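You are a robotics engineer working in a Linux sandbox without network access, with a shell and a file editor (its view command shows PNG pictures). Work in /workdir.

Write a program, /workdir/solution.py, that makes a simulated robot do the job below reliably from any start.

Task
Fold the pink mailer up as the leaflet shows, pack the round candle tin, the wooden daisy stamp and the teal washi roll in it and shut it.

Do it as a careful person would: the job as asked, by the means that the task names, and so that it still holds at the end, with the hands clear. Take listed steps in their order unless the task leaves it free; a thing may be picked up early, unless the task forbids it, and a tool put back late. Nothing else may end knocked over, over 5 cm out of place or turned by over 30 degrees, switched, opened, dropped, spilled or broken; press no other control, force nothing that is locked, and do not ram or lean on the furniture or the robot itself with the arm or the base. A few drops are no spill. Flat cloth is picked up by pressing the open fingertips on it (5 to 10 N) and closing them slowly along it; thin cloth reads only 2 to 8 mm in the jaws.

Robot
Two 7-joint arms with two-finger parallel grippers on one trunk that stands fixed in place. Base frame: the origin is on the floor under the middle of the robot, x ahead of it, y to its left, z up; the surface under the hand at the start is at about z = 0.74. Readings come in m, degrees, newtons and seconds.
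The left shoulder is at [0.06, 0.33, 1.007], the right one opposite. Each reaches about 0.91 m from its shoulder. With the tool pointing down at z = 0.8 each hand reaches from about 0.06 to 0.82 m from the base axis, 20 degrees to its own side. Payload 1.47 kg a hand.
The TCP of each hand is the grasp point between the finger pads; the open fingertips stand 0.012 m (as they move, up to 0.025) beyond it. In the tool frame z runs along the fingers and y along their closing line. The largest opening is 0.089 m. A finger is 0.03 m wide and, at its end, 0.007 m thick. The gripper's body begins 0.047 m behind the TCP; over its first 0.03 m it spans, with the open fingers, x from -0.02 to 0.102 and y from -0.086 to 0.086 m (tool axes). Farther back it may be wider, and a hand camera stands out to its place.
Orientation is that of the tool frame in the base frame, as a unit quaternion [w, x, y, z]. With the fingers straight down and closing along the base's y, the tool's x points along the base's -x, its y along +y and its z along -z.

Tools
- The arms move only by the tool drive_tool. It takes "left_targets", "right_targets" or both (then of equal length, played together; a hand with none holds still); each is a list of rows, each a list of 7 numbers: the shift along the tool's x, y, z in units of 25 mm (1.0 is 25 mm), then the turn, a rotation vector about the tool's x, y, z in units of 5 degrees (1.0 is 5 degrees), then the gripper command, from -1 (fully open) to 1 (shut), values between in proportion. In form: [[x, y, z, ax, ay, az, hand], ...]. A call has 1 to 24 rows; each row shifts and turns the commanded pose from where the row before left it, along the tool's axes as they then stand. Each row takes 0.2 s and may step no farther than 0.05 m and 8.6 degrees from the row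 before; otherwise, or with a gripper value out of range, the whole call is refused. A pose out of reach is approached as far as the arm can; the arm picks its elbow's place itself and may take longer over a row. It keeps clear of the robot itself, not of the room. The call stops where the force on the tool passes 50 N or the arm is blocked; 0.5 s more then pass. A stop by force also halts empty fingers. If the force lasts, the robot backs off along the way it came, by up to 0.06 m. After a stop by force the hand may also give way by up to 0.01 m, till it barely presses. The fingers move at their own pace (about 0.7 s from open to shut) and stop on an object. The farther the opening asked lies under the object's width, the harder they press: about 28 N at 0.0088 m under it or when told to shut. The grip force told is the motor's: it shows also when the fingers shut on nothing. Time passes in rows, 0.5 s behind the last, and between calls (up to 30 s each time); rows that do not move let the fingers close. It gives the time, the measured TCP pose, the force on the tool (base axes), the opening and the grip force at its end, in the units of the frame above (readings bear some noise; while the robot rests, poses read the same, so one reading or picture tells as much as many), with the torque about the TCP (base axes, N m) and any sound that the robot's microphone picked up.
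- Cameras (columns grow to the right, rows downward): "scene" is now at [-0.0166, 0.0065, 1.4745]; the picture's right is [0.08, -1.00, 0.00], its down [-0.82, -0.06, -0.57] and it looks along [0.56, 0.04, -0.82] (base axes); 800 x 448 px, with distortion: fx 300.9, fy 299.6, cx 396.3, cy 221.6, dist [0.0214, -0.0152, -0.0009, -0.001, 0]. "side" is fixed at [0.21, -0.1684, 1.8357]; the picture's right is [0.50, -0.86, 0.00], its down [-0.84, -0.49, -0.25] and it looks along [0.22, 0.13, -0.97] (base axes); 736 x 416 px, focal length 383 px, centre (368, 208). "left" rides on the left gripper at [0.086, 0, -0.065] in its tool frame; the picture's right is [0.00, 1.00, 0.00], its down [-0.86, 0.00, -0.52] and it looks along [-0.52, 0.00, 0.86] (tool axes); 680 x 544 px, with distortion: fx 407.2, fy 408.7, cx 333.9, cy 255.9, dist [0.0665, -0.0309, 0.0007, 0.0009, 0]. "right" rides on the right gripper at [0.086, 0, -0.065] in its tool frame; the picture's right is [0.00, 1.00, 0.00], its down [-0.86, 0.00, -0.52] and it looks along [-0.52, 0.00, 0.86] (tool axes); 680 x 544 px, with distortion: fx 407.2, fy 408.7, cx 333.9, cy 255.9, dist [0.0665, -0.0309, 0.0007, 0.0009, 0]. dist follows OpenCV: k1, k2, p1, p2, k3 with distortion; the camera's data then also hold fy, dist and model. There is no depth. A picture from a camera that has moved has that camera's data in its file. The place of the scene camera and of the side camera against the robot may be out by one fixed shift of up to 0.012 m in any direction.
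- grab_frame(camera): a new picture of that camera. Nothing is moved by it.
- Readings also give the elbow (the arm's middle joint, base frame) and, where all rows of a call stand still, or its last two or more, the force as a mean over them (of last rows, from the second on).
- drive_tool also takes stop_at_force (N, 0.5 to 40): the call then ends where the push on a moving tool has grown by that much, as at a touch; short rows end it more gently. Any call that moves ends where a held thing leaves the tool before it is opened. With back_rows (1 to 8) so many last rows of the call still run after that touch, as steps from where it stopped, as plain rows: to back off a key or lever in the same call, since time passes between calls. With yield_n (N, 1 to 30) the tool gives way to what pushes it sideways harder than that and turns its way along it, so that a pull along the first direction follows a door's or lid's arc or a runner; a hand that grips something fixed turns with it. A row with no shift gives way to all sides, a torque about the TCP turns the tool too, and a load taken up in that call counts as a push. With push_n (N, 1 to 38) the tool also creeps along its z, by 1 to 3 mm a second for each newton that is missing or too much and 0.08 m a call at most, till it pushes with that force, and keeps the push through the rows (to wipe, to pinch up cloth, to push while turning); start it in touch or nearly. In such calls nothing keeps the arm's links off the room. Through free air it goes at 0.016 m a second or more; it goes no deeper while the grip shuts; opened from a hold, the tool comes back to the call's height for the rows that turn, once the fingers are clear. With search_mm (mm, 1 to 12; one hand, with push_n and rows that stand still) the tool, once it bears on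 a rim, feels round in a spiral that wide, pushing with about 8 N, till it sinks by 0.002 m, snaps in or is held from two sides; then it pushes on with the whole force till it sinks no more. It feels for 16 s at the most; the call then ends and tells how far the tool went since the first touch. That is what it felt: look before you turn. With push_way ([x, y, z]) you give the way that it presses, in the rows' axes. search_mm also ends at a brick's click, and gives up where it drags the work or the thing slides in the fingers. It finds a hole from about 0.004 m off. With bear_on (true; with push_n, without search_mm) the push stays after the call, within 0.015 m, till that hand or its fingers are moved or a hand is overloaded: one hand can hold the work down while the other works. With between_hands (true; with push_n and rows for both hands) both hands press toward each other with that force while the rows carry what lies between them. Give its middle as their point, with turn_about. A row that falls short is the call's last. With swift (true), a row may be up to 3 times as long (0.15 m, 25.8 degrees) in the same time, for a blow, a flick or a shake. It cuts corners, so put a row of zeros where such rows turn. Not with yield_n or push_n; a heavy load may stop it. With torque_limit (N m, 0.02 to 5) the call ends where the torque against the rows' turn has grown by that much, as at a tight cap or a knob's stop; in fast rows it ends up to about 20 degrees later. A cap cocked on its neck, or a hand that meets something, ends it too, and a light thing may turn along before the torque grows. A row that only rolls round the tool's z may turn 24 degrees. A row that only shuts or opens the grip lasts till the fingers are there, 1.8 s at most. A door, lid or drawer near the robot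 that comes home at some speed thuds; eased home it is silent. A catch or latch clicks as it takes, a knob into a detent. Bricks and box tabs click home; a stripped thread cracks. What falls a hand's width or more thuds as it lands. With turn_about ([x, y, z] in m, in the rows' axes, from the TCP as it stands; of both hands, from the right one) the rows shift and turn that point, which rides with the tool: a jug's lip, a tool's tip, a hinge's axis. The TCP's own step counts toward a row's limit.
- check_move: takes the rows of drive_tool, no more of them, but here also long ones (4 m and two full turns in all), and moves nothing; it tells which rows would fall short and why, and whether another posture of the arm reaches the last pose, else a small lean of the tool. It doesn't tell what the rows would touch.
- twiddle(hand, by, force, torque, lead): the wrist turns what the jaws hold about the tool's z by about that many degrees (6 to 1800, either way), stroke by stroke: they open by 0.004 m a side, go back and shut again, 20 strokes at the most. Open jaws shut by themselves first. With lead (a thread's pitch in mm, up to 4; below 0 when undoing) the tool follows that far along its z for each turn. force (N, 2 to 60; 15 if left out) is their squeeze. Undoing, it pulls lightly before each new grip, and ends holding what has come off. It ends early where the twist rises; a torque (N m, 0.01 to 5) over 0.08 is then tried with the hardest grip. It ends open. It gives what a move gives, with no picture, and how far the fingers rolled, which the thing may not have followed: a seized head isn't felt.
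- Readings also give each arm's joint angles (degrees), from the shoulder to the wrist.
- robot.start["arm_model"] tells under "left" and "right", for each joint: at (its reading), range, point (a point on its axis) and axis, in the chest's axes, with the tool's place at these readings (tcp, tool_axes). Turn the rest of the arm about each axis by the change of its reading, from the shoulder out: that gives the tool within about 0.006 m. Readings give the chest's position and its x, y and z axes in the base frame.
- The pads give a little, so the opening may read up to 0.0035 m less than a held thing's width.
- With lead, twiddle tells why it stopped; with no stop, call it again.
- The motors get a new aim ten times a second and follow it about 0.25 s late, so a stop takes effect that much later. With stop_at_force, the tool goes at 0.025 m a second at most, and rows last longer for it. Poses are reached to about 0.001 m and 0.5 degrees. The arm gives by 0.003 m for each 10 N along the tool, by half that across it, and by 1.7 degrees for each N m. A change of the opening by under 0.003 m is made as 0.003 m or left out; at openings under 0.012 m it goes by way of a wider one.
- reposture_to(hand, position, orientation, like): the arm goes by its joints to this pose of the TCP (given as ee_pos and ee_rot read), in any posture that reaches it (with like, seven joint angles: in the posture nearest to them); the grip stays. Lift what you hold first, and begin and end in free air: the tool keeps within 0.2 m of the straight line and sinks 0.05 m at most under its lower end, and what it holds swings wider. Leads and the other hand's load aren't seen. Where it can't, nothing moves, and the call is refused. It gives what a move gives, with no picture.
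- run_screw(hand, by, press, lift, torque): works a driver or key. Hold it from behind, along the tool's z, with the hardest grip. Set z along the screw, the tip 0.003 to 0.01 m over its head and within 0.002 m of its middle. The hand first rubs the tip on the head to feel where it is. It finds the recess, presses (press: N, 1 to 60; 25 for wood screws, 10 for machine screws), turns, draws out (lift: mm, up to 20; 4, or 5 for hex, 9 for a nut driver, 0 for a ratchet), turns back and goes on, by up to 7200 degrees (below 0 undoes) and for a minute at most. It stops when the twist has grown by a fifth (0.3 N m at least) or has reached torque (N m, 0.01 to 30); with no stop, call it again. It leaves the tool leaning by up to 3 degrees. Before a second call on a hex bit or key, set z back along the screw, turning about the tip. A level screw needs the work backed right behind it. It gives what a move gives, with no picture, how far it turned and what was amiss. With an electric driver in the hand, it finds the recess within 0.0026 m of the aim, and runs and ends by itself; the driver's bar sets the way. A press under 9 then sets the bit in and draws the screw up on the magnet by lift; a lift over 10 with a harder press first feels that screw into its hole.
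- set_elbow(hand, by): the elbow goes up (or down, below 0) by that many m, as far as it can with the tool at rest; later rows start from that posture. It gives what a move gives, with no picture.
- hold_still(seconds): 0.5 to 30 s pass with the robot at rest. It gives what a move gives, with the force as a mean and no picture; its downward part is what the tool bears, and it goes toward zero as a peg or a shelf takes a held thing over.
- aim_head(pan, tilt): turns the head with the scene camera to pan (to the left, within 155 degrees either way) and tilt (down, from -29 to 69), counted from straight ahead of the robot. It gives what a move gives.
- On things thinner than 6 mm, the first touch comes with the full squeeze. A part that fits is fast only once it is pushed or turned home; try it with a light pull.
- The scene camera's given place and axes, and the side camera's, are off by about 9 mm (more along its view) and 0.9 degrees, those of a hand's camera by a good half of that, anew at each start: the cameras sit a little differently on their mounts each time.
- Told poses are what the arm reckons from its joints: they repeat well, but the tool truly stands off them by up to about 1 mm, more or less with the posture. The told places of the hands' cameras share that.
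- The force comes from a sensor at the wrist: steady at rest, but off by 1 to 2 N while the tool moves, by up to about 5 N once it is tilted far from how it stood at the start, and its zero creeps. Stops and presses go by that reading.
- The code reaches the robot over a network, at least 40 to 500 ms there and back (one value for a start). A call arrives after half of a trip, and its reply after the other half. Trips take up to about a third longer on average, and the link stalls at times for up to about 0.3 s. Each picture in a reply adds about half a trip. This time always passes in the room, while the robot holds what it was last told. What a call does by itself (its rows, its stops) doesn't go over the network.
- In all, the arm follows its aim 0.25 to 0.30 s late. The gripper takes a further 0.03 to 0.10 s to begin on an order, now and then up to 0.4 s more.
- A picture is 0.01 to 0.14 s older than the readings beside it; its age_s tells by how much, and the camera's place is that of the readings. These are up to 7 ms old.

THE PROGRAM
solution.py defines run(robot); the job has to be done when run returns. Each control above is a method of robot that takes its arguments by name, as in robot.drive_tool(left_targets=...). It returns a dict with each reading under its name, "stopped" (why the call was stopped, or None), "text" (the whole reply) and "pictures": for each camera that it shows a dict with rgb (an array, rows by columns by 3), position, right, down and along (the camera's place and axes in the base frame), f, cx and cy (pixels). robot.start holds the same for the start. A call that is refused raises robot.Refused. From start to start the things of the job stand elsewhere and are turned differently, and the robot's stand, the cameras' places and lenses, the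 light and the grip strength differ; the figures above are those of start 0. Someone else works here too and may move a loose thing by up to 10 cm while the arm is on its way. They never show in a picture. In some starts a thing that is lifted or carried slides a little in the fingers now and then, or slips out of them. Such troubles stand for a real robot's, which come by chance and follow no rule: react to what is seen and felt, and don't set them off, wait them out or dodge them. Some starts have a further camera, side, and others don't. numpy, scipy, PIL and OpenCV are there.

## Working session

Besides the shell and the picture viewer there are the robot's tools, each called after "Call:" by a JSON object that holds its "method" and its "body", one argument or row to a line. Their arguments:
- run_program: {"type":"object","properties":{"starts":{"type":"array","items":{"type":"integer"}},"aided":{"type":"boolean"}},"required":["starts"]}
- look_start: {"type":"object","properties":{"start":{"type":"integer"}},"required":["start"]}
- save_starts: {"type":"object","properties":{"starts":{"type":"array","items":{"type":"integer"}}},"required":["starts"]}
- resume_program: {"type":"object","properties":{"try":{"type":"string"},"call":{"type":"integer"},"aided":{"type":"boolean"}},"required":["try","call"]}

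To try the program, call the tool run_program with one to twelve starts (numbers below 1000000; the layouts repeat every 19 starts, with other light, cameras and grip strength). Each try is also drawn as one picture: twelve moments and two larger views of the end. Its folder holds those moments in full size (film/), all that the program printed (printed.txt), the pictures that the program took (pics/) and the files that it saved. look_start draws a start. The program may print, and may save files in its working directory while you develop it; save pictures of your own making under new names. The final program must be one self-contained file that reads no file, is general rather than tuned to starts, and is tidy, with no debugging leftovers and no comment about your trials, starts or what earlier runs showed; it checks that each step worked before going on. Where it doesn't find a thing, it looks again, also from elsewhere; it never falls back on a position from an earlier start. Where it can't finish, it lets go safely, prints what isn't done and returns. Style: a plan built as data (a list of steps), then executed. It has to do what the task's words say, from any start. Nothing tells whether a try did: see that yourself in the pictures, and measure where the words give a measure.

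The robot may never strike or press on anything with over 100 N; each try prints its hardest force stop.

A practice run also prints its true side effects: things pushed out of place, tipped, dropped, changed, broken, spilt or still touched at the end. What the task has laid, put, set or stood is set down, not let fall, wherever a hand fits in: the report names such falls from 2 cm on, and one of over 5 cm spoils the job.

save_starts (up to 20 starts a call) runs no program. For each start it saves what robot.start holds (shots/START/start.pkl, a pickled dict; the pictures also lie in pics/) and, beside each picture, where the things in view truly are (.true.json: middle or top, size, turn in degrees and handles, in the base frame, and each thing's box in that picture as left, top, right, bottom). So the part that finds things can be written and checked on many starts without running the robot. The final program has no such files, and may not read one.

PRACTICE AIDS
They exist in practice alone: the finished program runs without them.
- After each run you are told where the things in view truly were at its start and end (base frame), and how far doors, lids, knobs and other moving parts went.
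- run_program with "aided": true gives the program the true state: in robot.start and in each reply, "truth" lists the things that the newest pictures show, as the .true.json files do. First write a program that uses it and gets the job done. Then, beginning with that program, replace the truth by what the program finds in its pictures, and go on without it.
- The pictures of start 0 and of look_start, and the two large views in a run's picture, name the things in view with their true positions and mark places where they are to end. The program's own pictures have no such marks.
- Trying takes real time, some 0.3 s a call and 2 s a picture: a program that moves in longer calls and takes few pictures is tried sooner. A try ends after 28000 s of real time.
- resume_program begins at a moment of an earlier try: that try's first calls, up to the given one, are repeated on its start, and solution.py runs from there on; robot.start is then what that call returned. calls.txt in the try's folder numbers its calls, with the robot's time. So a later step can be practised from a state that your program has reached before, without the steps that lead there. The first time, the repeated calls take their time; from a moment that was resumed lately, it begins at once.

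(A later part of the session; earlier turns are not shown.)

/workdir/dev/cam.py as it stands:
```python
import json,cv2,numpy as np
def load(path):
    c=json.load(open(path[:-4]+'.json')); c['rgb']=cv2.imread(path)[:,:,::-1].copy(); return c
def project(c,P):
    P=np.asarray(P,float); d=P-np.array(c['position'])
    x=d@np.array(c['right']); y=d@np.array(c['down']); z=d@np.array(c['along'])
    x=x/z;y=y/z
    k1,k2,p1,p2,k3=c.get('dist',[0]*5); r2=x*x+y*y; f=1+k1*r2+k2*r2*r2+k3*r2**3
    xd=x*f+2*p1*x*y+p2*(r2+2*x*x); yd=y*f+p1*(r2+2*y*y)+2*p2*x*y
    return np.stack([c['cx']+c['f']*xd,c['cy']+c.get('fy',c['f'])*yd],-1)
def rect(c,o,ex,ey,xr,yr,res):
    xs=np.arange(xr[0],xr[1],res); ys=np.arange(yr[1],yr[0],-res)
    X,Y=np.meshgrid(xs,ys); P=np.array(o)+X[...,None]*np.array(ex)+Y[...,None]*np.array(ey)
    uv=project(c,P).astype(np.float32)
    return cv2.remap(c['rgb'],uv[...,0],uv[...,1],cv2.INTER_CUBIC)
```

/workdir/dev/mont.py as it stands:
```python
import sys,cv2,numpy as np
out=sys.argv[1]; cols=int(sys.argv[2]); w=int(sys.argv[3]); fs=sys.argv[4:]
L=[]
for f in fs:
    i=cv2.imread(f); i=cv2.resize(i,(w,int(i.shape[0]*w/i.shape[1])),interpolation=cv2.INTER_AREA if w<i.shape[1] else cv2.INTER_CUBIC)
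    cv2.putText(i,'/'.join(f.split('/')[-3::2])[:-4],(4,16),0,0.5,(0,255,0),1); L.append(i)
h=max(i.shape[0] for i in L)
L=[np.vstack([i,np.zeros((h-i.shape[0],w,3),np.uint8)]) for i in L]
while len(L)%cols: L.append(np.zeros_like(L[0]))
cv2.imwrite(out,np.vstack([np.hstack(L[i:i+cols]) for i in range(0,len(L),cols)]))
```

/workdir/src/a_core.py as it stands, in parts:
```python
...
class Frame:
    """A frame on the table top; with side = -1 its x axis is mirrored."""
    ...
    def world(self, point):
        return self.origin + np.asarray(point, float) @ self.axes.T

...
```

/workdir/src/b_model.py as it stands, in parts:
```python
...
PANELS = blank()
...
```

Call:
{"method": "run_program", "body": {
  "starts": [2,9,16],
  "aided": true
}}

```text
start 2: the program ran to its end; ended at 25 s after 16 calls; force stops 0; side effects: none; picture: runs/069_start2/film.png
truly, at the start (base frame, m): pink mailer middle [0.568, 0.226, 0.741], turned -72.0 degrees; round candle tin middle [0.714, -0.148, 0.751], turned -16.0 degrees; pink mailer inside top [0.571, 0.228, 0.743], turned -72.0 degrees; wooden daisy stamp middle [0.685, 0.548, 0.749], turned 164.0 degrees; washi roll middle [0.531, -0.097, 0.748], turned -130.0 degrees; pink mailer left front ear middle [0.451, 0.315, 0.741], turned to -0.0 degrees (shut 90.0, open 0.0); pink mailer left outer wall middle [0.529, 0.348, 0.741], turned to -0.0 degrees (shut 90.0, open 0.0); pink mailer left wall top middle [0.519, 0.379, 0.741], turned to 0.0 degrees (shut 90.0, open 0.0); pink mailer left inner wall middle [0.51, 0.409, 0.741], turned to 0.0 degrees (shut 90.0, open 0.0); pink mailer front wall middle [0.486, 0.201, 0.741], turned to 0.0 degrees (shut 90.0, open 0.0); pink mailer left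 back ear middle [0.612, 0.366, 0.741], turned to 0.0 degrees (shut 90.0, open 0.0); washi roll middle [0.57, 0.46, 0.748], turned 0.0 degrees; pink mailer right front ear middle [0.524, 0.087, 0.741], turned to -0.0 degrees (shut 90.0, open 0.0); pink mailer back wall middle [0.649, 0.252, 0.741], turned to -0.0 degrees (shut 90.0, open 0.0); pink mailer right inner wall middle [0.626, 0.044, 0.741], turned to 0.0 degrees (shut 90.0, open 0.0); pink mailer right wall top middle [0.616, 0.074, 0.741], turned to 0.0 degrees (shut 90.0, open 0.0)
truly, at the end (base frame, m): pink mailer middle [0.568, 0.226, 0.741], turned -72.0 degrees; round candle tin middle [0.714, -0.148, 0.751], turned -16.0 degrees; pink mailer inside top [0.571, 0.228, 0.743], turned -72.0 degrees; wooden daisy stamp middle [0.685, 0.548, 0.749], turned 164.0 degrees; washi roll middle [0.531, -0.097, 0.748], turned -130.0 degrees; pink mailer front wall middle [0.486, 0.201, 0.741], turned to 0.0 degrees (shut 90.0, open 0.0); pink mailer back wall middle [0.649, 0.252, 0.741], turned to -0.0 degrees (shut 90.0, open 0.0); pink mailer right inner wall middle [0.626, 0.044, 0.741], turned to 0.0 degrees (shut 90.0, open 0.0); pink mailer left outer wall middle [0.529, 0.348, 0.741], turned to -0.0 degrees (shut 90.0, open 0.0); pink mailer right front ear middle [0.524, 0.087, 0.741], turned to -0.0 degrees (shut 90.0, open 0.0); pink mailer left front ear middle [0.451, 0.315, 0.741], turned to -0.0 degrees (shut 90.0, open 0.0); pink mailer right wall top middle [0.616, 0.074, 0.741], turned to 0.0 degrees (shut 90.0, open 0.0); pink mailer right outer wall middle [0.606, 0.105, 0.741], turned to -0.0 degrees (shut 90.0, open 0.0); pink mailer left wall top middle [0.519, 0.379, 0.741], turned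 to 0.0 degrees (shut 90.0, open 0.0); pink mailer left back ear middle [0.612, 0.366, 0.741], turned to 0.0 degrees (shut 90.0, open 0.0); pink mailer right back ear middle [0.684, 0.138, 0.741], turned to 0.0 degrees (shut 90.0, open 0.0)
truly, parts that move: pink mailer left front ear turns from 90 (shut) to 0 (open) degrees: -0 at the start, -0 to -0 on the way, -0 at the end; pink mailer left outer wall turns from 90 (shut) to 0 (open) degrees: -0 at the start, -0 to -0 on the way, -0 at the end; pink mailer left wall top turns from 90 (shut) to 0 (open) degrees: 0 at the start, 0 to 0 on the way, 0 at the end; pink mailer left inner wall turns from 90 (shut) to 0 (open) degrees: 0 at the start, 0 to 0 on the way, 0 at the end; pink mailer front wall turns from 90 (shut) to 0 (open) degrees: 0 at the start, 0 to 0 on the way, 0 at the end; pink mailer left back ear turns from 90 (shut) to 0 (open) degrees: 0 at the start, 0 to 0 on the way, 0 at the end; pink mailer right front ear turns from 90 (shut) to 0 (open) degrees: -0 at the start, -0 to -0 on the way, -0 at the end; pink mailer back wall turns from 90 (shut) to 0 (open) degrees: -0 at the start, -0 to -0 on the way, -0 at the end
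   q [3, -39, -17, 148, -5, 35, -10] [3, -39, -17, 148, -5, 35, -10]
   q [42, 16, -66, 106, 54, 93, -126] [50, 5, -43, 114, 53, 67, -106]
   q [31, -24, -22, 137, 3, 38, 7] [47, -8, -14, 125, -5, 34, 36]
   q [21, 2, -10, 102, 0, 76, 102] [49, 19, -21, 82, 7, 81, 118]
24.6

start 9: the program ran to its end; ended at 28 s after 16 calls; force stops 0; side effects: none; picture: runs/069_start9/film.png
truly, at the start (base frame, m): pink mailer middle [0.549, 0.147, 0.741], turned 51.0 degrees; round candle tin middle [0.352, -0.011, 0.751], turned -62.0 degrees; pink mailer inside top [0.546, 0.149, 0.743], turned 51.0 degrees; wooden daisy stamp middle [0.468, 0.546, 0.749], turned -15.0 degrees; washi roll middle [0.454, -0.148, 0.748], turned -155.0 degrees; pink mailer right lid wing middle [0.485, 0.338, 0.741], turned to 0.0 degrees (shut 90.0, open 0.0); pink mailer right back ear middle [0.559, 0.293, 0.741], turned to 0.0 degrees (shut 90.0, open 0.0); washi roll middle [0.42, 0.46, 0.748], turned 0.0 degrees; pink mailer lid middle [0.418, 0.253, 0.741], turned to -0.0 degrees (shut 90.0, open 0.0); pink mailer left front ear middle [0.539, 0.0, 0.741], turned to -0.0 degrees (shut 90.0, open 0.0); pink mailer tuck flap middle [0.355, 0.304, 0.741], turned to -0.0 degrees (shut 90.0, open 0.0); pink mailer back wall middle [0.483, 0.201, 0.741], turned to -0.0 degrees (shut 90.0, open 0.0); pink mailer left inner wall middle [0.428, -0.002, 0.741], turned to 0.0 degrees (shut 90.0, open 0.0); pink mailer left wall top middle [0.448, 0.023, 0.741], turned to 0.0 degrees (shut 90.0, open 0.0); pink mailer right outer wall middle [0.629, 0.246, 0.741], turned to -0.0 degrees (shut 90.0, open 0.0); pink mailer left outer wall middle [0.469, 0.048, 0.741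], turned to -0.0 degrees (shut 90.0, open 0.0)
truly, at the end (base frame, m): pink mailer middle [0.549, 0.147, 0.741], turned 51.0 degrees; round candle tin middle [0.352, -0.011, 0.751], turned -62.0 degrees; pink mailer inside top [0.546, 0.149, 0.743], turned 51.0 degrees; wooden daisy stamp middle [0.468, 0.546, 0.749], turned -15.0 degrees; washi roll middle [0.454, -0.148, 0.748], turned -155.0 degrees; pink mailer back wall middle [0.483, 0.201, 0.741], turned to -0.0 degrees (shut 90.0, open 0.0); pink mailer left front ear middle [0.539, 0.0, 0.741], turned to -0.0 degrees (shut 90.0, open 0.0); pink mailer left wall top middle [0.448, 0.023, 0.741], turned to 0.0 degrees (shut 90.0, open 0.0); pink mailer left inner wall middle [0.428, -0.002, 0.741], turned to 0.0 degrees (shut 90.0, open 0.0); pink mailer right back ear middle [0.559, 0.293, 0.741], turned to 0.0 degrees (shut 90.0, open 0.0); pink mailer left outer wall middle [0.469, 0.048, 0.741], turned to -0.0 degrees (shut 90.0, open 0.0); pink mailer lid middle [0.418, 0.253, 0.741], turned to -0.0 degrees (shut 90.0, open 0.0); pink mailer right lid wing middle [0.485, 0.338, 0.741], turned to 0.0 degrees (shut 90.0, open 0.0); pink mailer right outer wall middle [0.629, 0.246, 0.741], turned to -0.0 degrees (shut 90.0, open 0.0); pink mailer right wall top middle [0.65, 0.271, 0.741], turned to 0.0 degrees (shut 90.0, open 0.0); pink mailer left back ear middle [0.408, 0.107, 0.741], turned to 0.0 degrees (shut 90.0, open 0.0)
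truly, parts that move: pink mailer right lid wing turns from 90 (shut) to 0 (open) degrees: 0 at the start, 0 to 0 on the way, 0 at the end; pink mailer right back ear turns from 90 (shut) to 0 (open) degrees: 0 at the start, 0 to 0 on the way, 0 at the end; pink mailer lid turns from 90 (shut) to 0 (open) degrees: -0 at the start, -0 to -0 on the way, -0 at the end; pink mailer left front ear turns from 90 (shut) to 0 (open) degrees: -0 at the start, -0 to -0 on the way, -0 at the end; pink mailer tuck flap turns from 90 (shut) to 0 (open) degrees: -0 at the start, -0 to -0 on the way, -0 at the end; pink mailer back wall turns from 90 (shut) to 0 (open) degrees: -0 at the start, -0 to -0 on the way, -0 at the end; pink mailer left inner wall turns from 90 (shut) to 0 (open) degrees: 0 at the start, 0 to 0 on the way, 0 at the end; pink mailer left wall top turns from 90 (shut) to 0 (open) degrees: 0 at the start, 0 to 0 on the way, 0 at the end
   LIMIT right [4, -27, 0, 127, 0, 80, -175]
   q [4, -39, -18, 148, -7, 35, -9] [3, -39, -17, 148, -5, 35, -10]
   q [80, -11, -94, 115, 34, 78, -114] [58, -4, -48, 121, 49, 62, -104]
   q [22, -30, -13, 142, 7, 39, 5] [39, -14, -4, 130, -5, 34, 38]
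   q [7, -4, 6, 109, 0, 76, 102] [35, 12, -1, 90, 0, 78, 124]
27.4

start 16: the program ran to its end; ended at 23 s after 16 calls; force stops 0; side effects: none; picture: runs/069_start16/film.png
truly, at the start (base frame, m): pink mailer middle [0.554, 0.228, 0.741], turned 167.0 degrees; round candle tin middle [0.346, -0.069, 0.751], turned -93.0 degrees; pink mailer inside top [0.553, 0.224, 0.743], turned 167.0 degrees; wooden daisy stamp middle [0.499, 0.418, 0.749], turned 177.0 degrees; washi roll middle [0.433, -0.118, 0.748], turned -134.0 degrees; pink mailer right front ear middle [0.456, 0.336, 0.741], turned to -0.0 degrees (shut 90.0, open 0.0); pink mailer right wall top middle [0.398, 0.263, 0.741], turned to 0.0 degrees (shut 90.0, open 0.0); pink mailer right inner wall middle [0.367, 0.27, 0.741], turned to 0.0 degrees (shut 90.0, open 0.0); pink mailer right outer wall middle [0.43, 0.256, 0.741], turned to -0.0 degrees (shut 90.0, open 0.0); washi roll middle [0.42, 0.46, 0.748], turned 0.0 degrees; pink mailer tuck flap middle [0.499, -0.016, 0.741], turned to -0.0 degrees (shut 90.0, open 0.0); pink mailer right lid wing middle [0.411, 0.086, 0.741], turned to 0.0 degrees (shut 90.0, open 0.0); pink mailer front wall middle [0.573, 0.311, 0.741], turned to 0.0 degrees (shut 90.0, open 0.0); pink mailer right back ear middle [0.419, 0.172, 0.741], turned to 0.0 degrees (shut 90.0, open 0.0); pink mailer lid middle [0.517, 0.063, 0.741], turned to -0.0 degrees (shut 90.0, open 0.0); pink mailer back wall middle [0.535, 0.145, 0.741], turned to -0.0 degrees (shut 90.0, open 0.0)
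truly, at the end (base frame, m): pink mailer middle [0.554, 0.228, 0.741], turned 167.0 degrees; round candle tin middle [0.346, -0.069, 0.751], turned -93.0 degrees; pink mailer inside top [0.553, 0.224, 0.743], turned 167.0 degrees; wooden daisy stamp middle [0.499, 0.418, 0.749], turned 177.0 degrees; washi roll middle [0.433, -0.118, 0.748], turned -134.0 degrees; pink mailer tuck flap middle [0.499, -0.016, 0.741], turned to -0.0 degrees (shut 90.0, open 0.0); pink mailer back wall middle [0.535, 0.145, 0.741], turned to -0.0 degrees (shut 90.0, open 0.0); pink mailer front wall middle [0.573, 0.311, 0.741], turned to 0.0 degrees (shut 90.0, open 0.0); pink mailer lid middle [0.517, 0.063, 0.741], turned to -0.0 degrees (shut 90.0, open 0.0); pink mailer left lid wing middle [0.622, 0.038, 0.741], turned to 0.0 degrees (shut 90.0, open 0.0); pink mailer right outer wall middle [0.43, 0.256, 0.741], turned to -0.0 degrees (shut 90.0, open 0.0); pink mailer right back ear middle [0.419, 0.172, 0.741], turned to 0.0 degrees (shut 90.0, open 0.0); pink mailer right front ear middle [0.456, 0.336, 0.741], turned to -0.0 degrees (shut 90.0, open 0.0); pink mailer left outer wall middle [0.678, 0.2, 0.741], turned to -0.0 degrees (shut 90.0, open 0.0); pink mailer right wall top middle [0.398, 0.263, 0.741], turned to 0.0 degrees (shut 90.0, open 0.0); pink mailer left back ear middle [0.652, 0.12, 0.741], turned to 0.0 degrees (shut 90.0, open 0.0)
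truly, parts that move: pink mailer right front ear turns from 90 (shut) to 0 (open) degrees: -0 at the start, -0 to -0 on the way, -0 at the end; pink mailer right wall top turns from 90 (shut) to 0 (open) degrees: 0 at the start, 0 to 0 on the way, 0 at the end; pink mailer right inner wall turns from 90 (shut) to 0 (open) degrees: 0 at the start, 0 to 0 on the way, 0 at the end; pink mailer right outer wall turns from 90 (shut) to 0 (open) degrees: -0 at the start, -0 to -0 on the way, -0 at the end; pink mailer tuck flap turns from 90 (shut) to 0 (open) degrees: -0 at the start, -0 to -0 on the way, -0 at the end; pink mailer right lid wing turns from 90 (shut) to 0 (open) degrees: 0 at the start, 0 to 0 on the way, 0 at the end; pink mailer front wall turns from 90 (shut) to 0 (open) degrees: 0 at the start, 0 to 0 on the way, 0 at the end; pink mailer right back ear turns from 90 (shut) to 0 (open) degrees: 0 at the start, 0 to 0 on the way, 0 at the end
   q [5, -39, -18, 148, -7, 35, -9] [3, -39, -17, 148, -5, 35, -10]
   q [43, 17, -69, 106, 54, 94, -127] [49, 5, -43, 113, 54, 68, -107]
   q [31, -23, -22, 136, 3, 39, 7] [47, -8, -14, 125, -5, 34, 36]
   q [21, 2, -10, 102, 0, 76, 101] [49, 19, -21, 82, 7, 81, 118]
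23.0
```

```bash
cd /workdir; ls runs/069_start2 runs/069_start2/pics | tr '\n' ' '; P=runs/069_start2/pics; python dev/mont.py v/a.png 3 520 $P/005_left.png $P/007_scene.png $P/006_right.png $P/009_left.png $P/012_left.png $P/015_left.png $P/010_right.png $P/013_right.png $P/016_right.png
```

```text
runs/069_start2: calls.txt film film.png pics printed.txt snap001.pkl snap002.pkl snap003.pkl snap004.pkl solution.py  runs/069_start2/pics: 000_left.json 000_left.png 000_right.json 000_right.png 000_scene.json 000_scene.png 000_side.json 000_side.png 007_left.json 007_left.png 008_right.json 008_right.png 009_scene.json 009_scene.png 011_left.json 011_left.png 012_right.json 012_right.png 015_left.json 015_left.png 016_right.json 016_right.png 018_left.json 018_left.png 019_right.json 019_right.png [ WARN:0@0.009] global loadsave.cpp:275 findDecoder imread_('runs/069_start2/pics/005_left.png'): can't open/read file: check file path/integrity
Traceback (most recent call last):
  File "/workdir/dev/mont.py", line 5, in <module>
    i=cv2.imread(f); i=cv2.resize(i,(w,int(i.shape[0]*w/i.shape[1])),interpolation=cv2.INTER_AREA if w<i.shape[1] else cv2.INTER_CUBIC)
                                           ^^^^^^^
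AttributeError: 'NoneType' object has no attribute 'shape'
```

View /workdir/v/a.png

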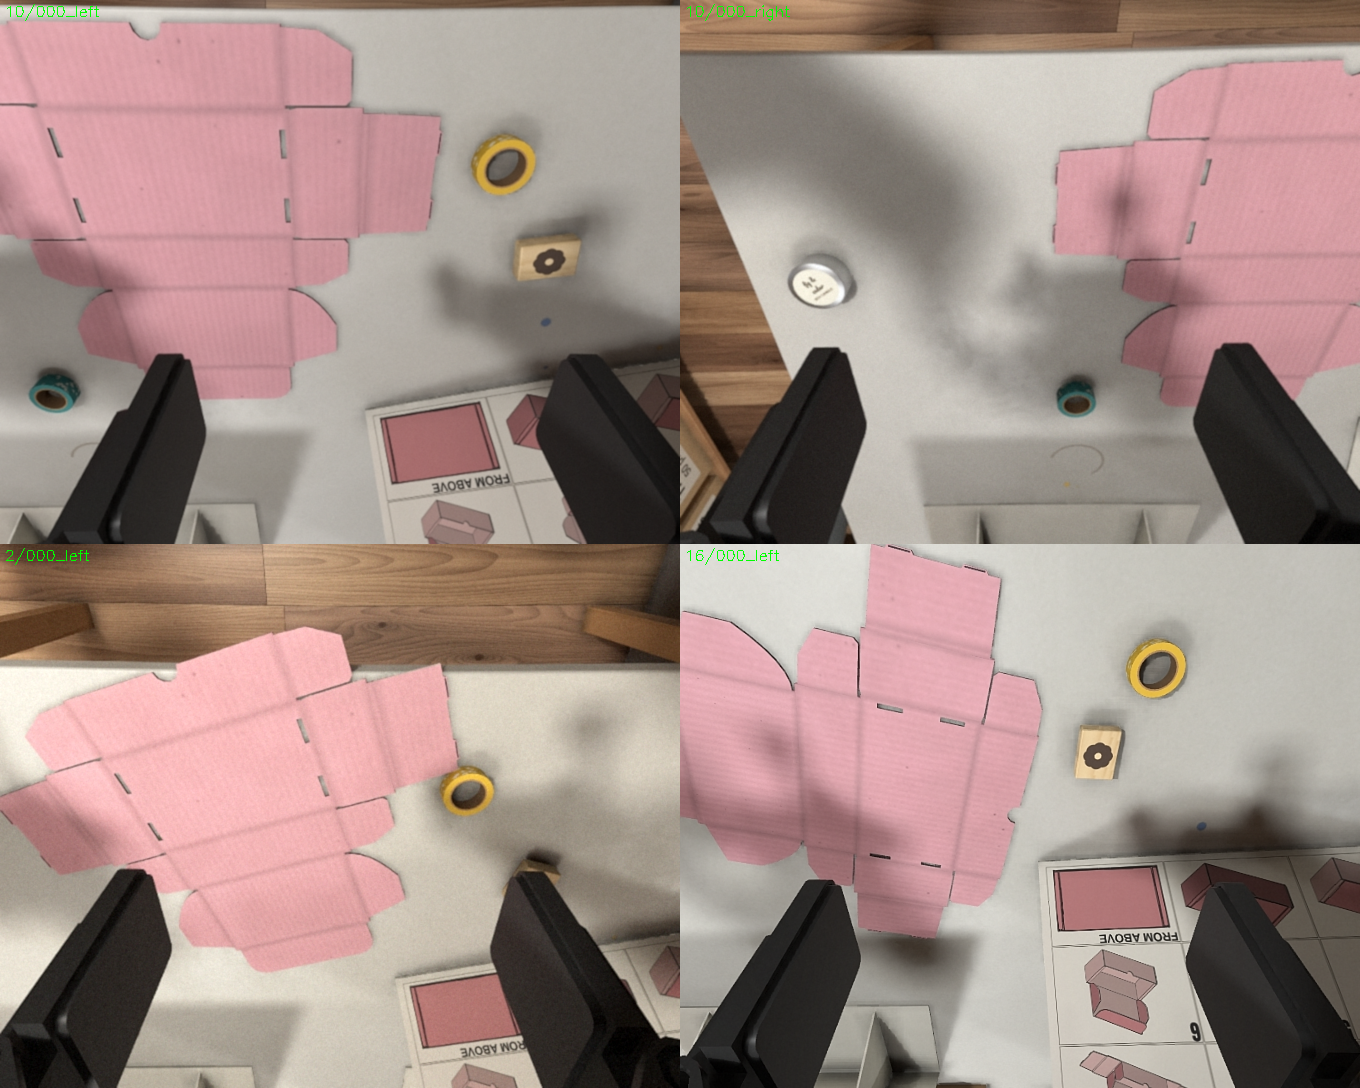

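```bash
cd /workdir; P=runs/069_start2/pics; python dev/mont.py v/a.png 3 520 $P/007_left.png $P/009_scene.png $P/008_right.png $P/011_left.png $P/015_left.png $P/018_left.png $P/012_right.png $P/016_right.png $P/019_right.png; cat runs/069_start2/calls.txt | cut -c1-100
```

```text
1 2.6 s drive_tool
2 6.7 s reposture_to
3 10.9 s reposture_to
4 12.2 s aim_head
5 12.3 s grab_frame
6 12.5 s grab_frame
7 12.7 s grab_frame
8 17.0 s drive_tool
9 17.1 s grab_frame
10 17.3 s grab_frame
11 20.8 s drive_tool
12 20.9 s grab_frame
13 21.1 s grab_frame
14 24.6 s drive_tool
15 24.7 s grab_frame
16 24.9 s grab_frame
```

View /workdir/v/a.png

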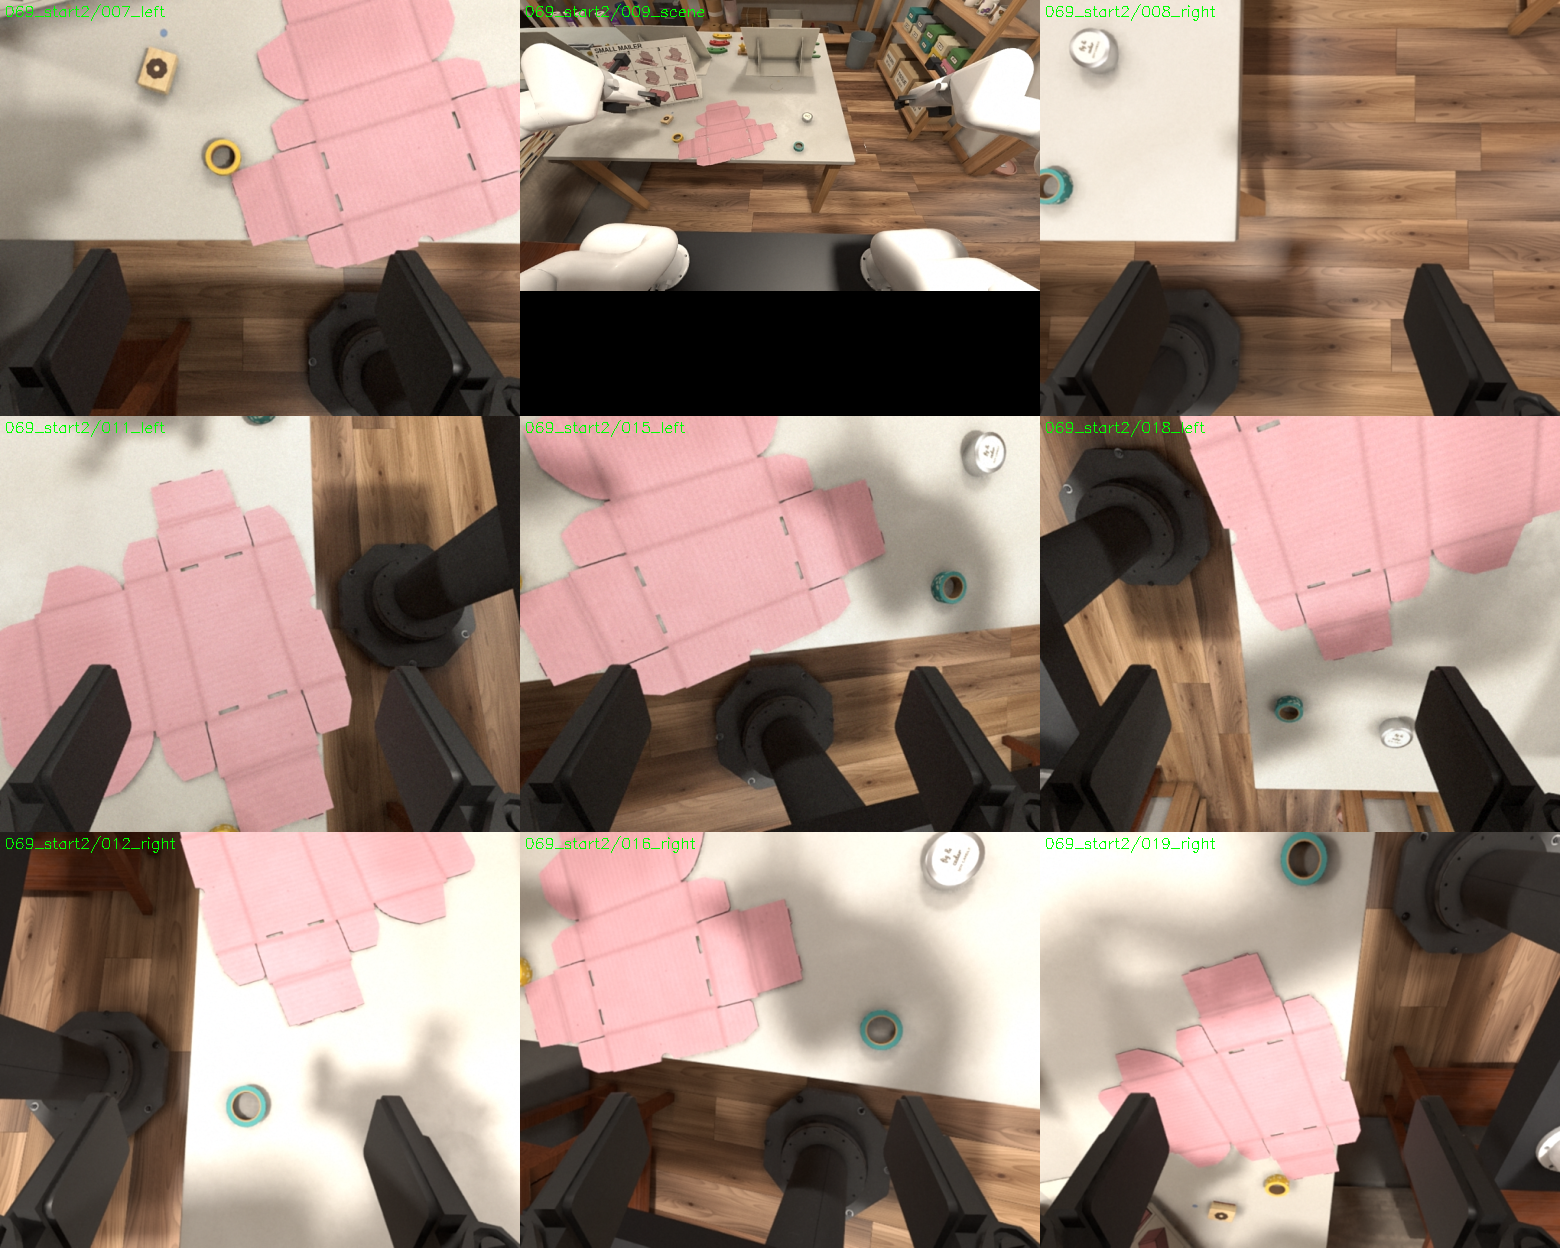

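```bash
cd /workdir; cat > dev/r4.py <<'E'
import sys; sys.path.insert(0,'dev')
from cam import *
L=[]
for n in (2,9,16):
    c=load(f'runs/069_start{n}/pics/009_scene.png')
    im=rect(c,(0,0,.74),(0,-1,0),(1,0,0),(-.8,.6),(.25,1.15),.0018)[:,:,::-1].copy()
    for x in np.arange(.3,1.15,.1): cv2.putText(im,f'{x:.1f}',(0,int((1.15-x)/.0018)+4),0,.4,(0,255,0),1)
    for y in np.arange(-.5,.8,.1): cv2.putText(im,f'{y:.1f}',(int((-y+.8)/.0018)-10,495),0,.4,(0,255,0),1)
    L.append(im)
s=cv2.imread('runs/069_start16/pics/009_scene.png')[0:280,100:536]
L.append(cv2.resize(s,L[0].shape[1::-1],interpolation=cv2.INTER_CUBIC))
cv2.imwrite('v/a.png',np.vstack([np.hstack(L[:2]),np.hstack(L[2:])]))
E
python dev/r4.py
```

```text
Traceback (most recent call last):
  File "/workdir/dev/r4.py", line 5, in <module>
    c=load(f'runs/069_start{n}/pics/009_scene.png')
  File "/workdir/dev/cam.py", line 3, in load
    c=json.load(open(path[:-4]+'.json')); c['rgb']=cv2.imread(path)[:,:,::-1].copy(); return c
                ~~~~^^^^^^^^^^^^^^^^^^^
FileNotFoundError: [Errno 2] No such file or directory: 'runs/069_start16/pics/009_scene.json'
```

View /workdir/v/a.png

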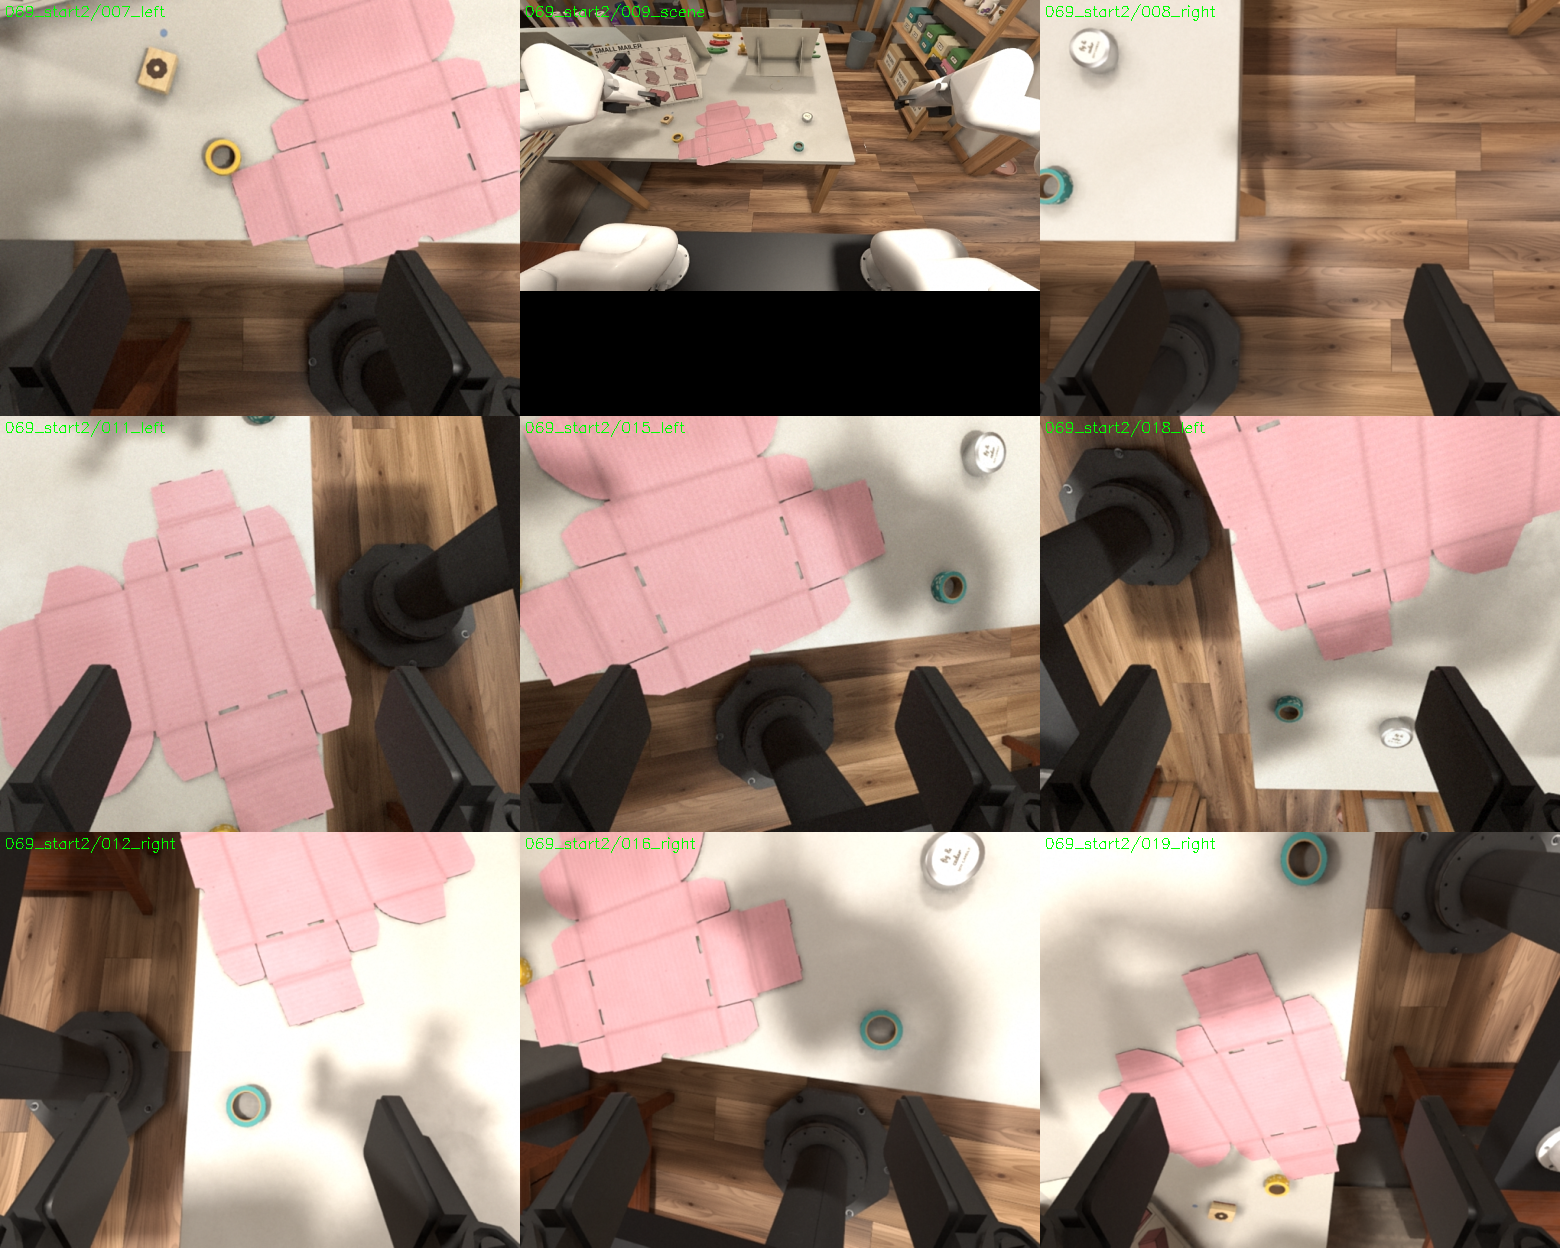

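```bash
cd /workdir; rm v/a.png; sed -i "s#load(f'runs/069_start{n}/pics/009_scene.png')#load(sorted(glob.glob(f'runs/069_start{n}/pics/*_scene.png'))[-1])#; s#cv2.imread('runs/069_start16/pics/009_scene.png')#c['rgb'][:,:,::-1]#; s/^import sys;/import sys,glob;/" dev/r4.py; python dev/r4.py
```

```text
(no output)
```

View /workdir/v/a.png

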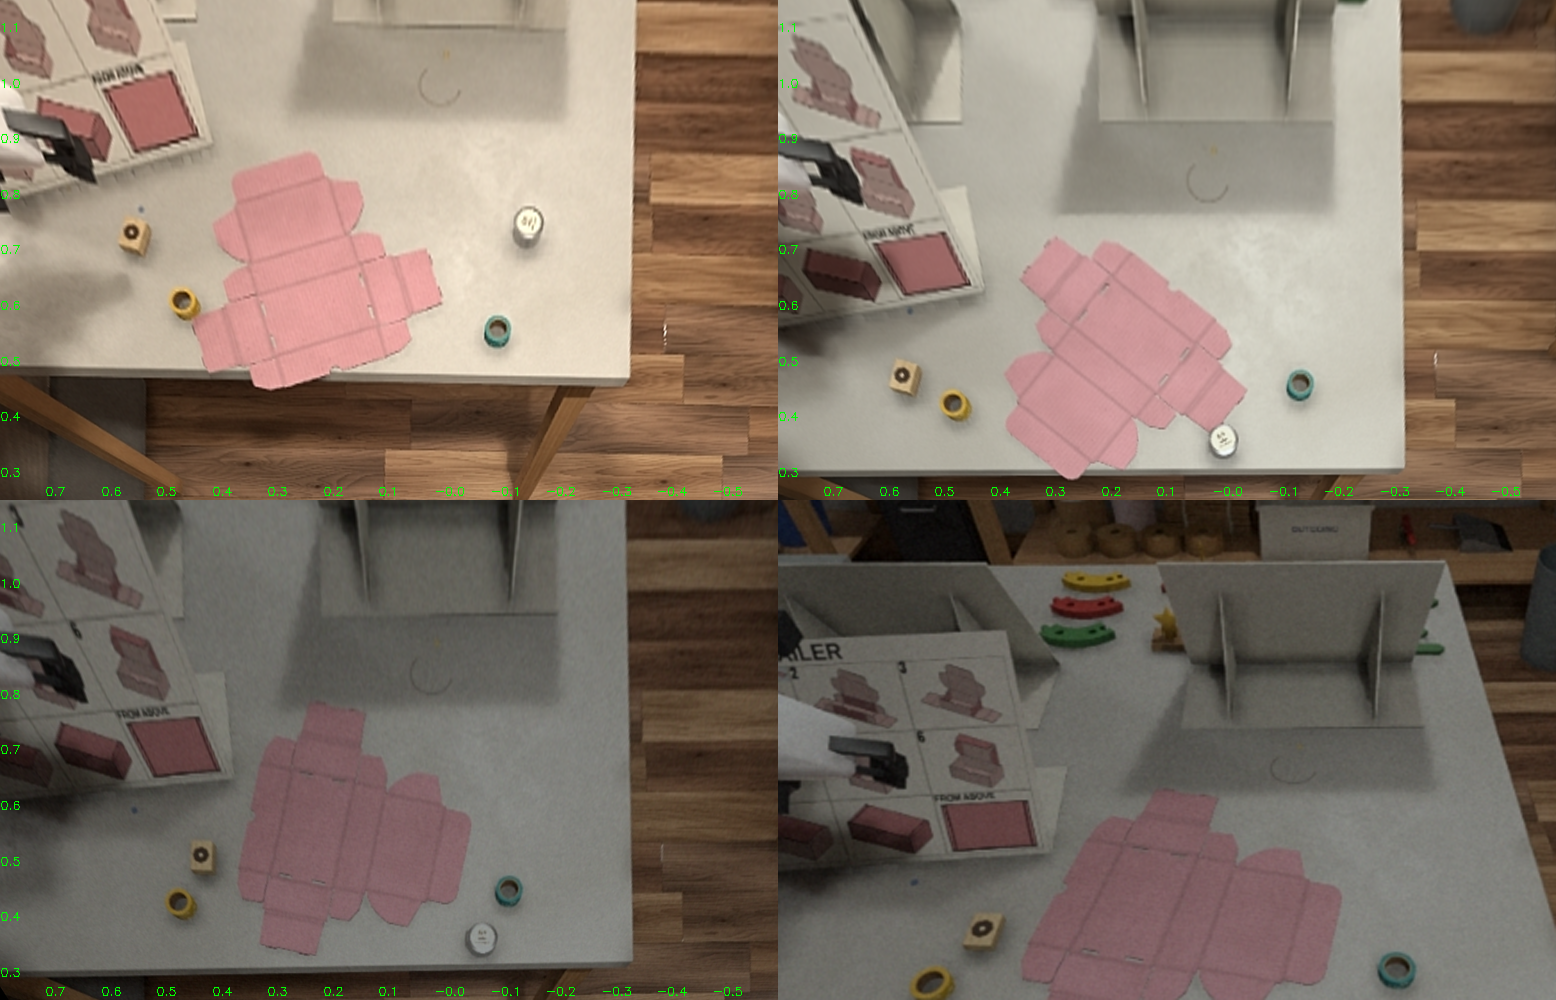

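```bash
cd /workdir; cat > dev/col.py <<'E'
import sys,glob,json; sys.path.insert(0,'dev')
from cam import *
for f in ('src/a_core.py','src/b_model.py'): exec(open(f).read())
np.set_printoptions(suppress=True,linewidth=200,precision=2)
rows=[]
for n in range(19):
    T=[t for c in ('scene','side','left') for t in json.load(open(f'shots/{n}/pics/000_{c}.true.json'))['things'] if t['name']=='pink mailer'][0]
    B=Frame(T['centre'][0]*1000,T['centre'][1]*1000,T['yaw'])
    out=[]
    for cam in ('scene','left','right'):
        c=load(f'shots/{n}/pics/000_{cam}.png'); L=np.log(cv2.blur(c['rgb'],(3,3))+8.0); a=L[...,0]-L[...,1]; b=L[...,2]-L[...,1]
        m=np.zeros(a.shape,np.uint8)
        for p in PANELS.values(): cv2.fillPoly(m,[project(c,B.world(np.c_[p.outline,np.full(len(p.outline),3)])/1000).round().astype(np.int32)],1)
        k=(cv2.erode(m,np.ones((9,9)))>0)&(a>0.15); t=(cv2.dilate(m,np.ones((61,61)))>cv2.dilate(m,np.ones((25,25))))&(a<0.15)&(c['rgb'][...,1]>70)
        if k.sum()<200: out.append(' '*47); continue
        out.append(f"{cam[0]} pink {np.median(a[k]):.2f} {np.median(b[k]):5.2f} G{np.median(c['rgb'][...,1][k]):4.0f} tab {np.median(a[t]):5.2f} {np.median(b[t]):5.2f} G{np.median(c['rgb'][...,1][t]):4.0f}")
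    print(f'{n:2d}',' | '.join(out))
E
python dev/col.py
```

```text
 0 s pink 0.30  0.06 G 157 tab  0.03 -0.02 G 181 | l pink 0.33  0.04 G 149 tab  0.06 -0.04 G 183 | r pink 0.30  0.04 G 154 tab  0.03 -0.04 G 193
 1 s pink 0.28  0.01 G 183 tab  0.05 -0.07 G 188 | l pink 0.33 -0.01 G 170 tab  0.07 -0.09 G 203 | r pink 0.28  0.04 G 143 tab  0.01 -0.04 G 165
 2 s pink 0.34 -0.03 G 139 tab  0.07 -0.11 G 147 | l pink 0.29  0.01 G 180 tab  0.04 -0.08 G 203 | r pink 0.31  0.01 G 180 tab  0.05 -0.07 G 207
 3 s pink 0.31  0.01 G 146 tab  0.03 -0.07 G 151 | l pink 0.32 -0.01 G 171 tab  0.05 -0.08 G 208 | r pink 0.29  0.02 G 180 tab  0.03 -0.06 G 216
 4 s pink 0.31  0.04 G 139 tab  0.04 -0.05 G 144 | l pink 0.24  0.05 G 158 tab -0.03 -0.03 G 201 | r pink 0.33  0.01 G 149 tab  0.05 -0.07 G 179
 5 s pink 0.35 -0.03 G 128 tab  0.07 -0.11 G 154 | l pink 0.30 -0.01 G 153 tab  0.04 -0.08 G 187 | r pink 0.32 -0.01 G 163 tab  0.05 -0.08 G 191
 6 s pink 0.29  0.01 G 158 tab  0.02 -0.07 G 173 | l pink 0.29  0.01 G 173 tab  0.02 -0.06 G 210 | r pink 0.29  0.02 G 150 tab  0.02 -0.06 G 192
 7 s pink 0.35  0.00 G 151 tab  0.08 -0.08 G 177 | l pink 0.33  0.02 G 158 tab  0.06 -0.06 G 185 | r pink 0.32  0.03 G 135 tab  0.04 -0.05 G 173
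 8 s pink 0.24  0.03 G 179 tab -0.00 -0.06 G 193 | l pink 0.24  0.03 G 134 tab -0.03 -0.05 G 158 | r pink 0.31  0.02 G 138 tab  0.04 -0.06 G 163
 9 s pink 0.28  0.01 G 151 tab  0.01 -0.06 G 177 | l pink 0.30 -0.01 G 172 tab  0.06 -0.10 G 194 | r pink 0.32 -0.02 G 161 tab  0.06 -0.11 G 201
10 s pink 0.33  0.01 G 141 tab  0.06 -0.07 G 152 | l pink 0.30  0.04 G 154 tab  0.03 -0.04 G 179 | r pink 0.30  0.04 G 154 tab  0.03 -0.04 G 176
11 s pink 0.32  0.01 G 142 tab  0.05 -0.07 G 157 | l pink 0.31  0.03 G 145 tab  0.04 -0.05 G 179 | r pink 0.31  0.02 G 164 tab  0.04 -0.06 G 198
12 s pink 0.27  0.07 G 143 tab  0.00 -0.01 G 165 | l pink 0.31  0.02 G 166 tab  0.04 -0.06 G 203 | r pink 0.34  0.02 G 154 tab  0.07 -0.06 G 188
13 s pink 0.30  0.00 G 183 tab  0.05 -0.08 G 213 | l pink 0.33  0.02 G 157 tab  0.05 -0.06 G 193 |                                                
14 s pink 0.36  0.04 G 100 tab  0.06 -0.05 G 144 | l pink 0.30  0.04 G 127 tab  0.01 -0.04 G 187 | r pink 0.32  0.04 G 131 tab  0.03 -0.04 G 200
15 s pink 0.36 -0.02 G 120 tab  0.07 -0.10 G 156 | l pink 0.31 -0.01 G 180 tab  0.05 -0.09 G 225 | r pink 0.27  0.02 G 147 tab  0.01 -0.06 G 182
16 s pink 0.27  0.03 G  96 tab  0.01 -0.05 G 114 | l pink 0.28  0.04 G 164 tab  0.01 -0.04 G 203 | r pink 0.28  0.04 G 161 tab  0.01 -0.04 G 191
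17 s pink 0.32  0.01 G 131 tab  0.05 -0.08 G 153 | l pink 0.34 -0.01 G 133 tab  0.07 -0.08 G 160 | r pink 0.31  0.04 G 154 tab  0.04 -0.04 G 179
18 s pink 0.32  0.01 G 126 tab  0.04 -0.07 G 144 | l pink 0.33 -0.01 G 149 tab  0.06 -0.08 G 198 | r pink 0.27  0.05 G 143 tab -0.01 -0.03 G 178
```

```bash
cd /workdir; rm -f v/a.png; python - <<'E'
import cv2,numpy as np
L=[]
for f,(x,y) in (('runs/069_start2/pics/015_left.png',(360,60)),('runs/069_start2/pics/019_right.png',(170,150))):
    im=cv2.imread(f); c=im[y:y+130,x:x+130]
    l=np.log(c+8.0); s=l[...,0]+l[...,2]-2*l[...,1]
    S=np.repeat(np.clip((s+0.15)*400,0,255).astype(np.uint8)[...,None],3,2)
    L+=[cv2.resize(z,None,fx=3,fy=3,interpolation=cv2.INTER_NEAREST) for z in (c,S)]
cv2.imwrite('v/a.png',np.hstack(L))
E
```

```text
(no output)
```

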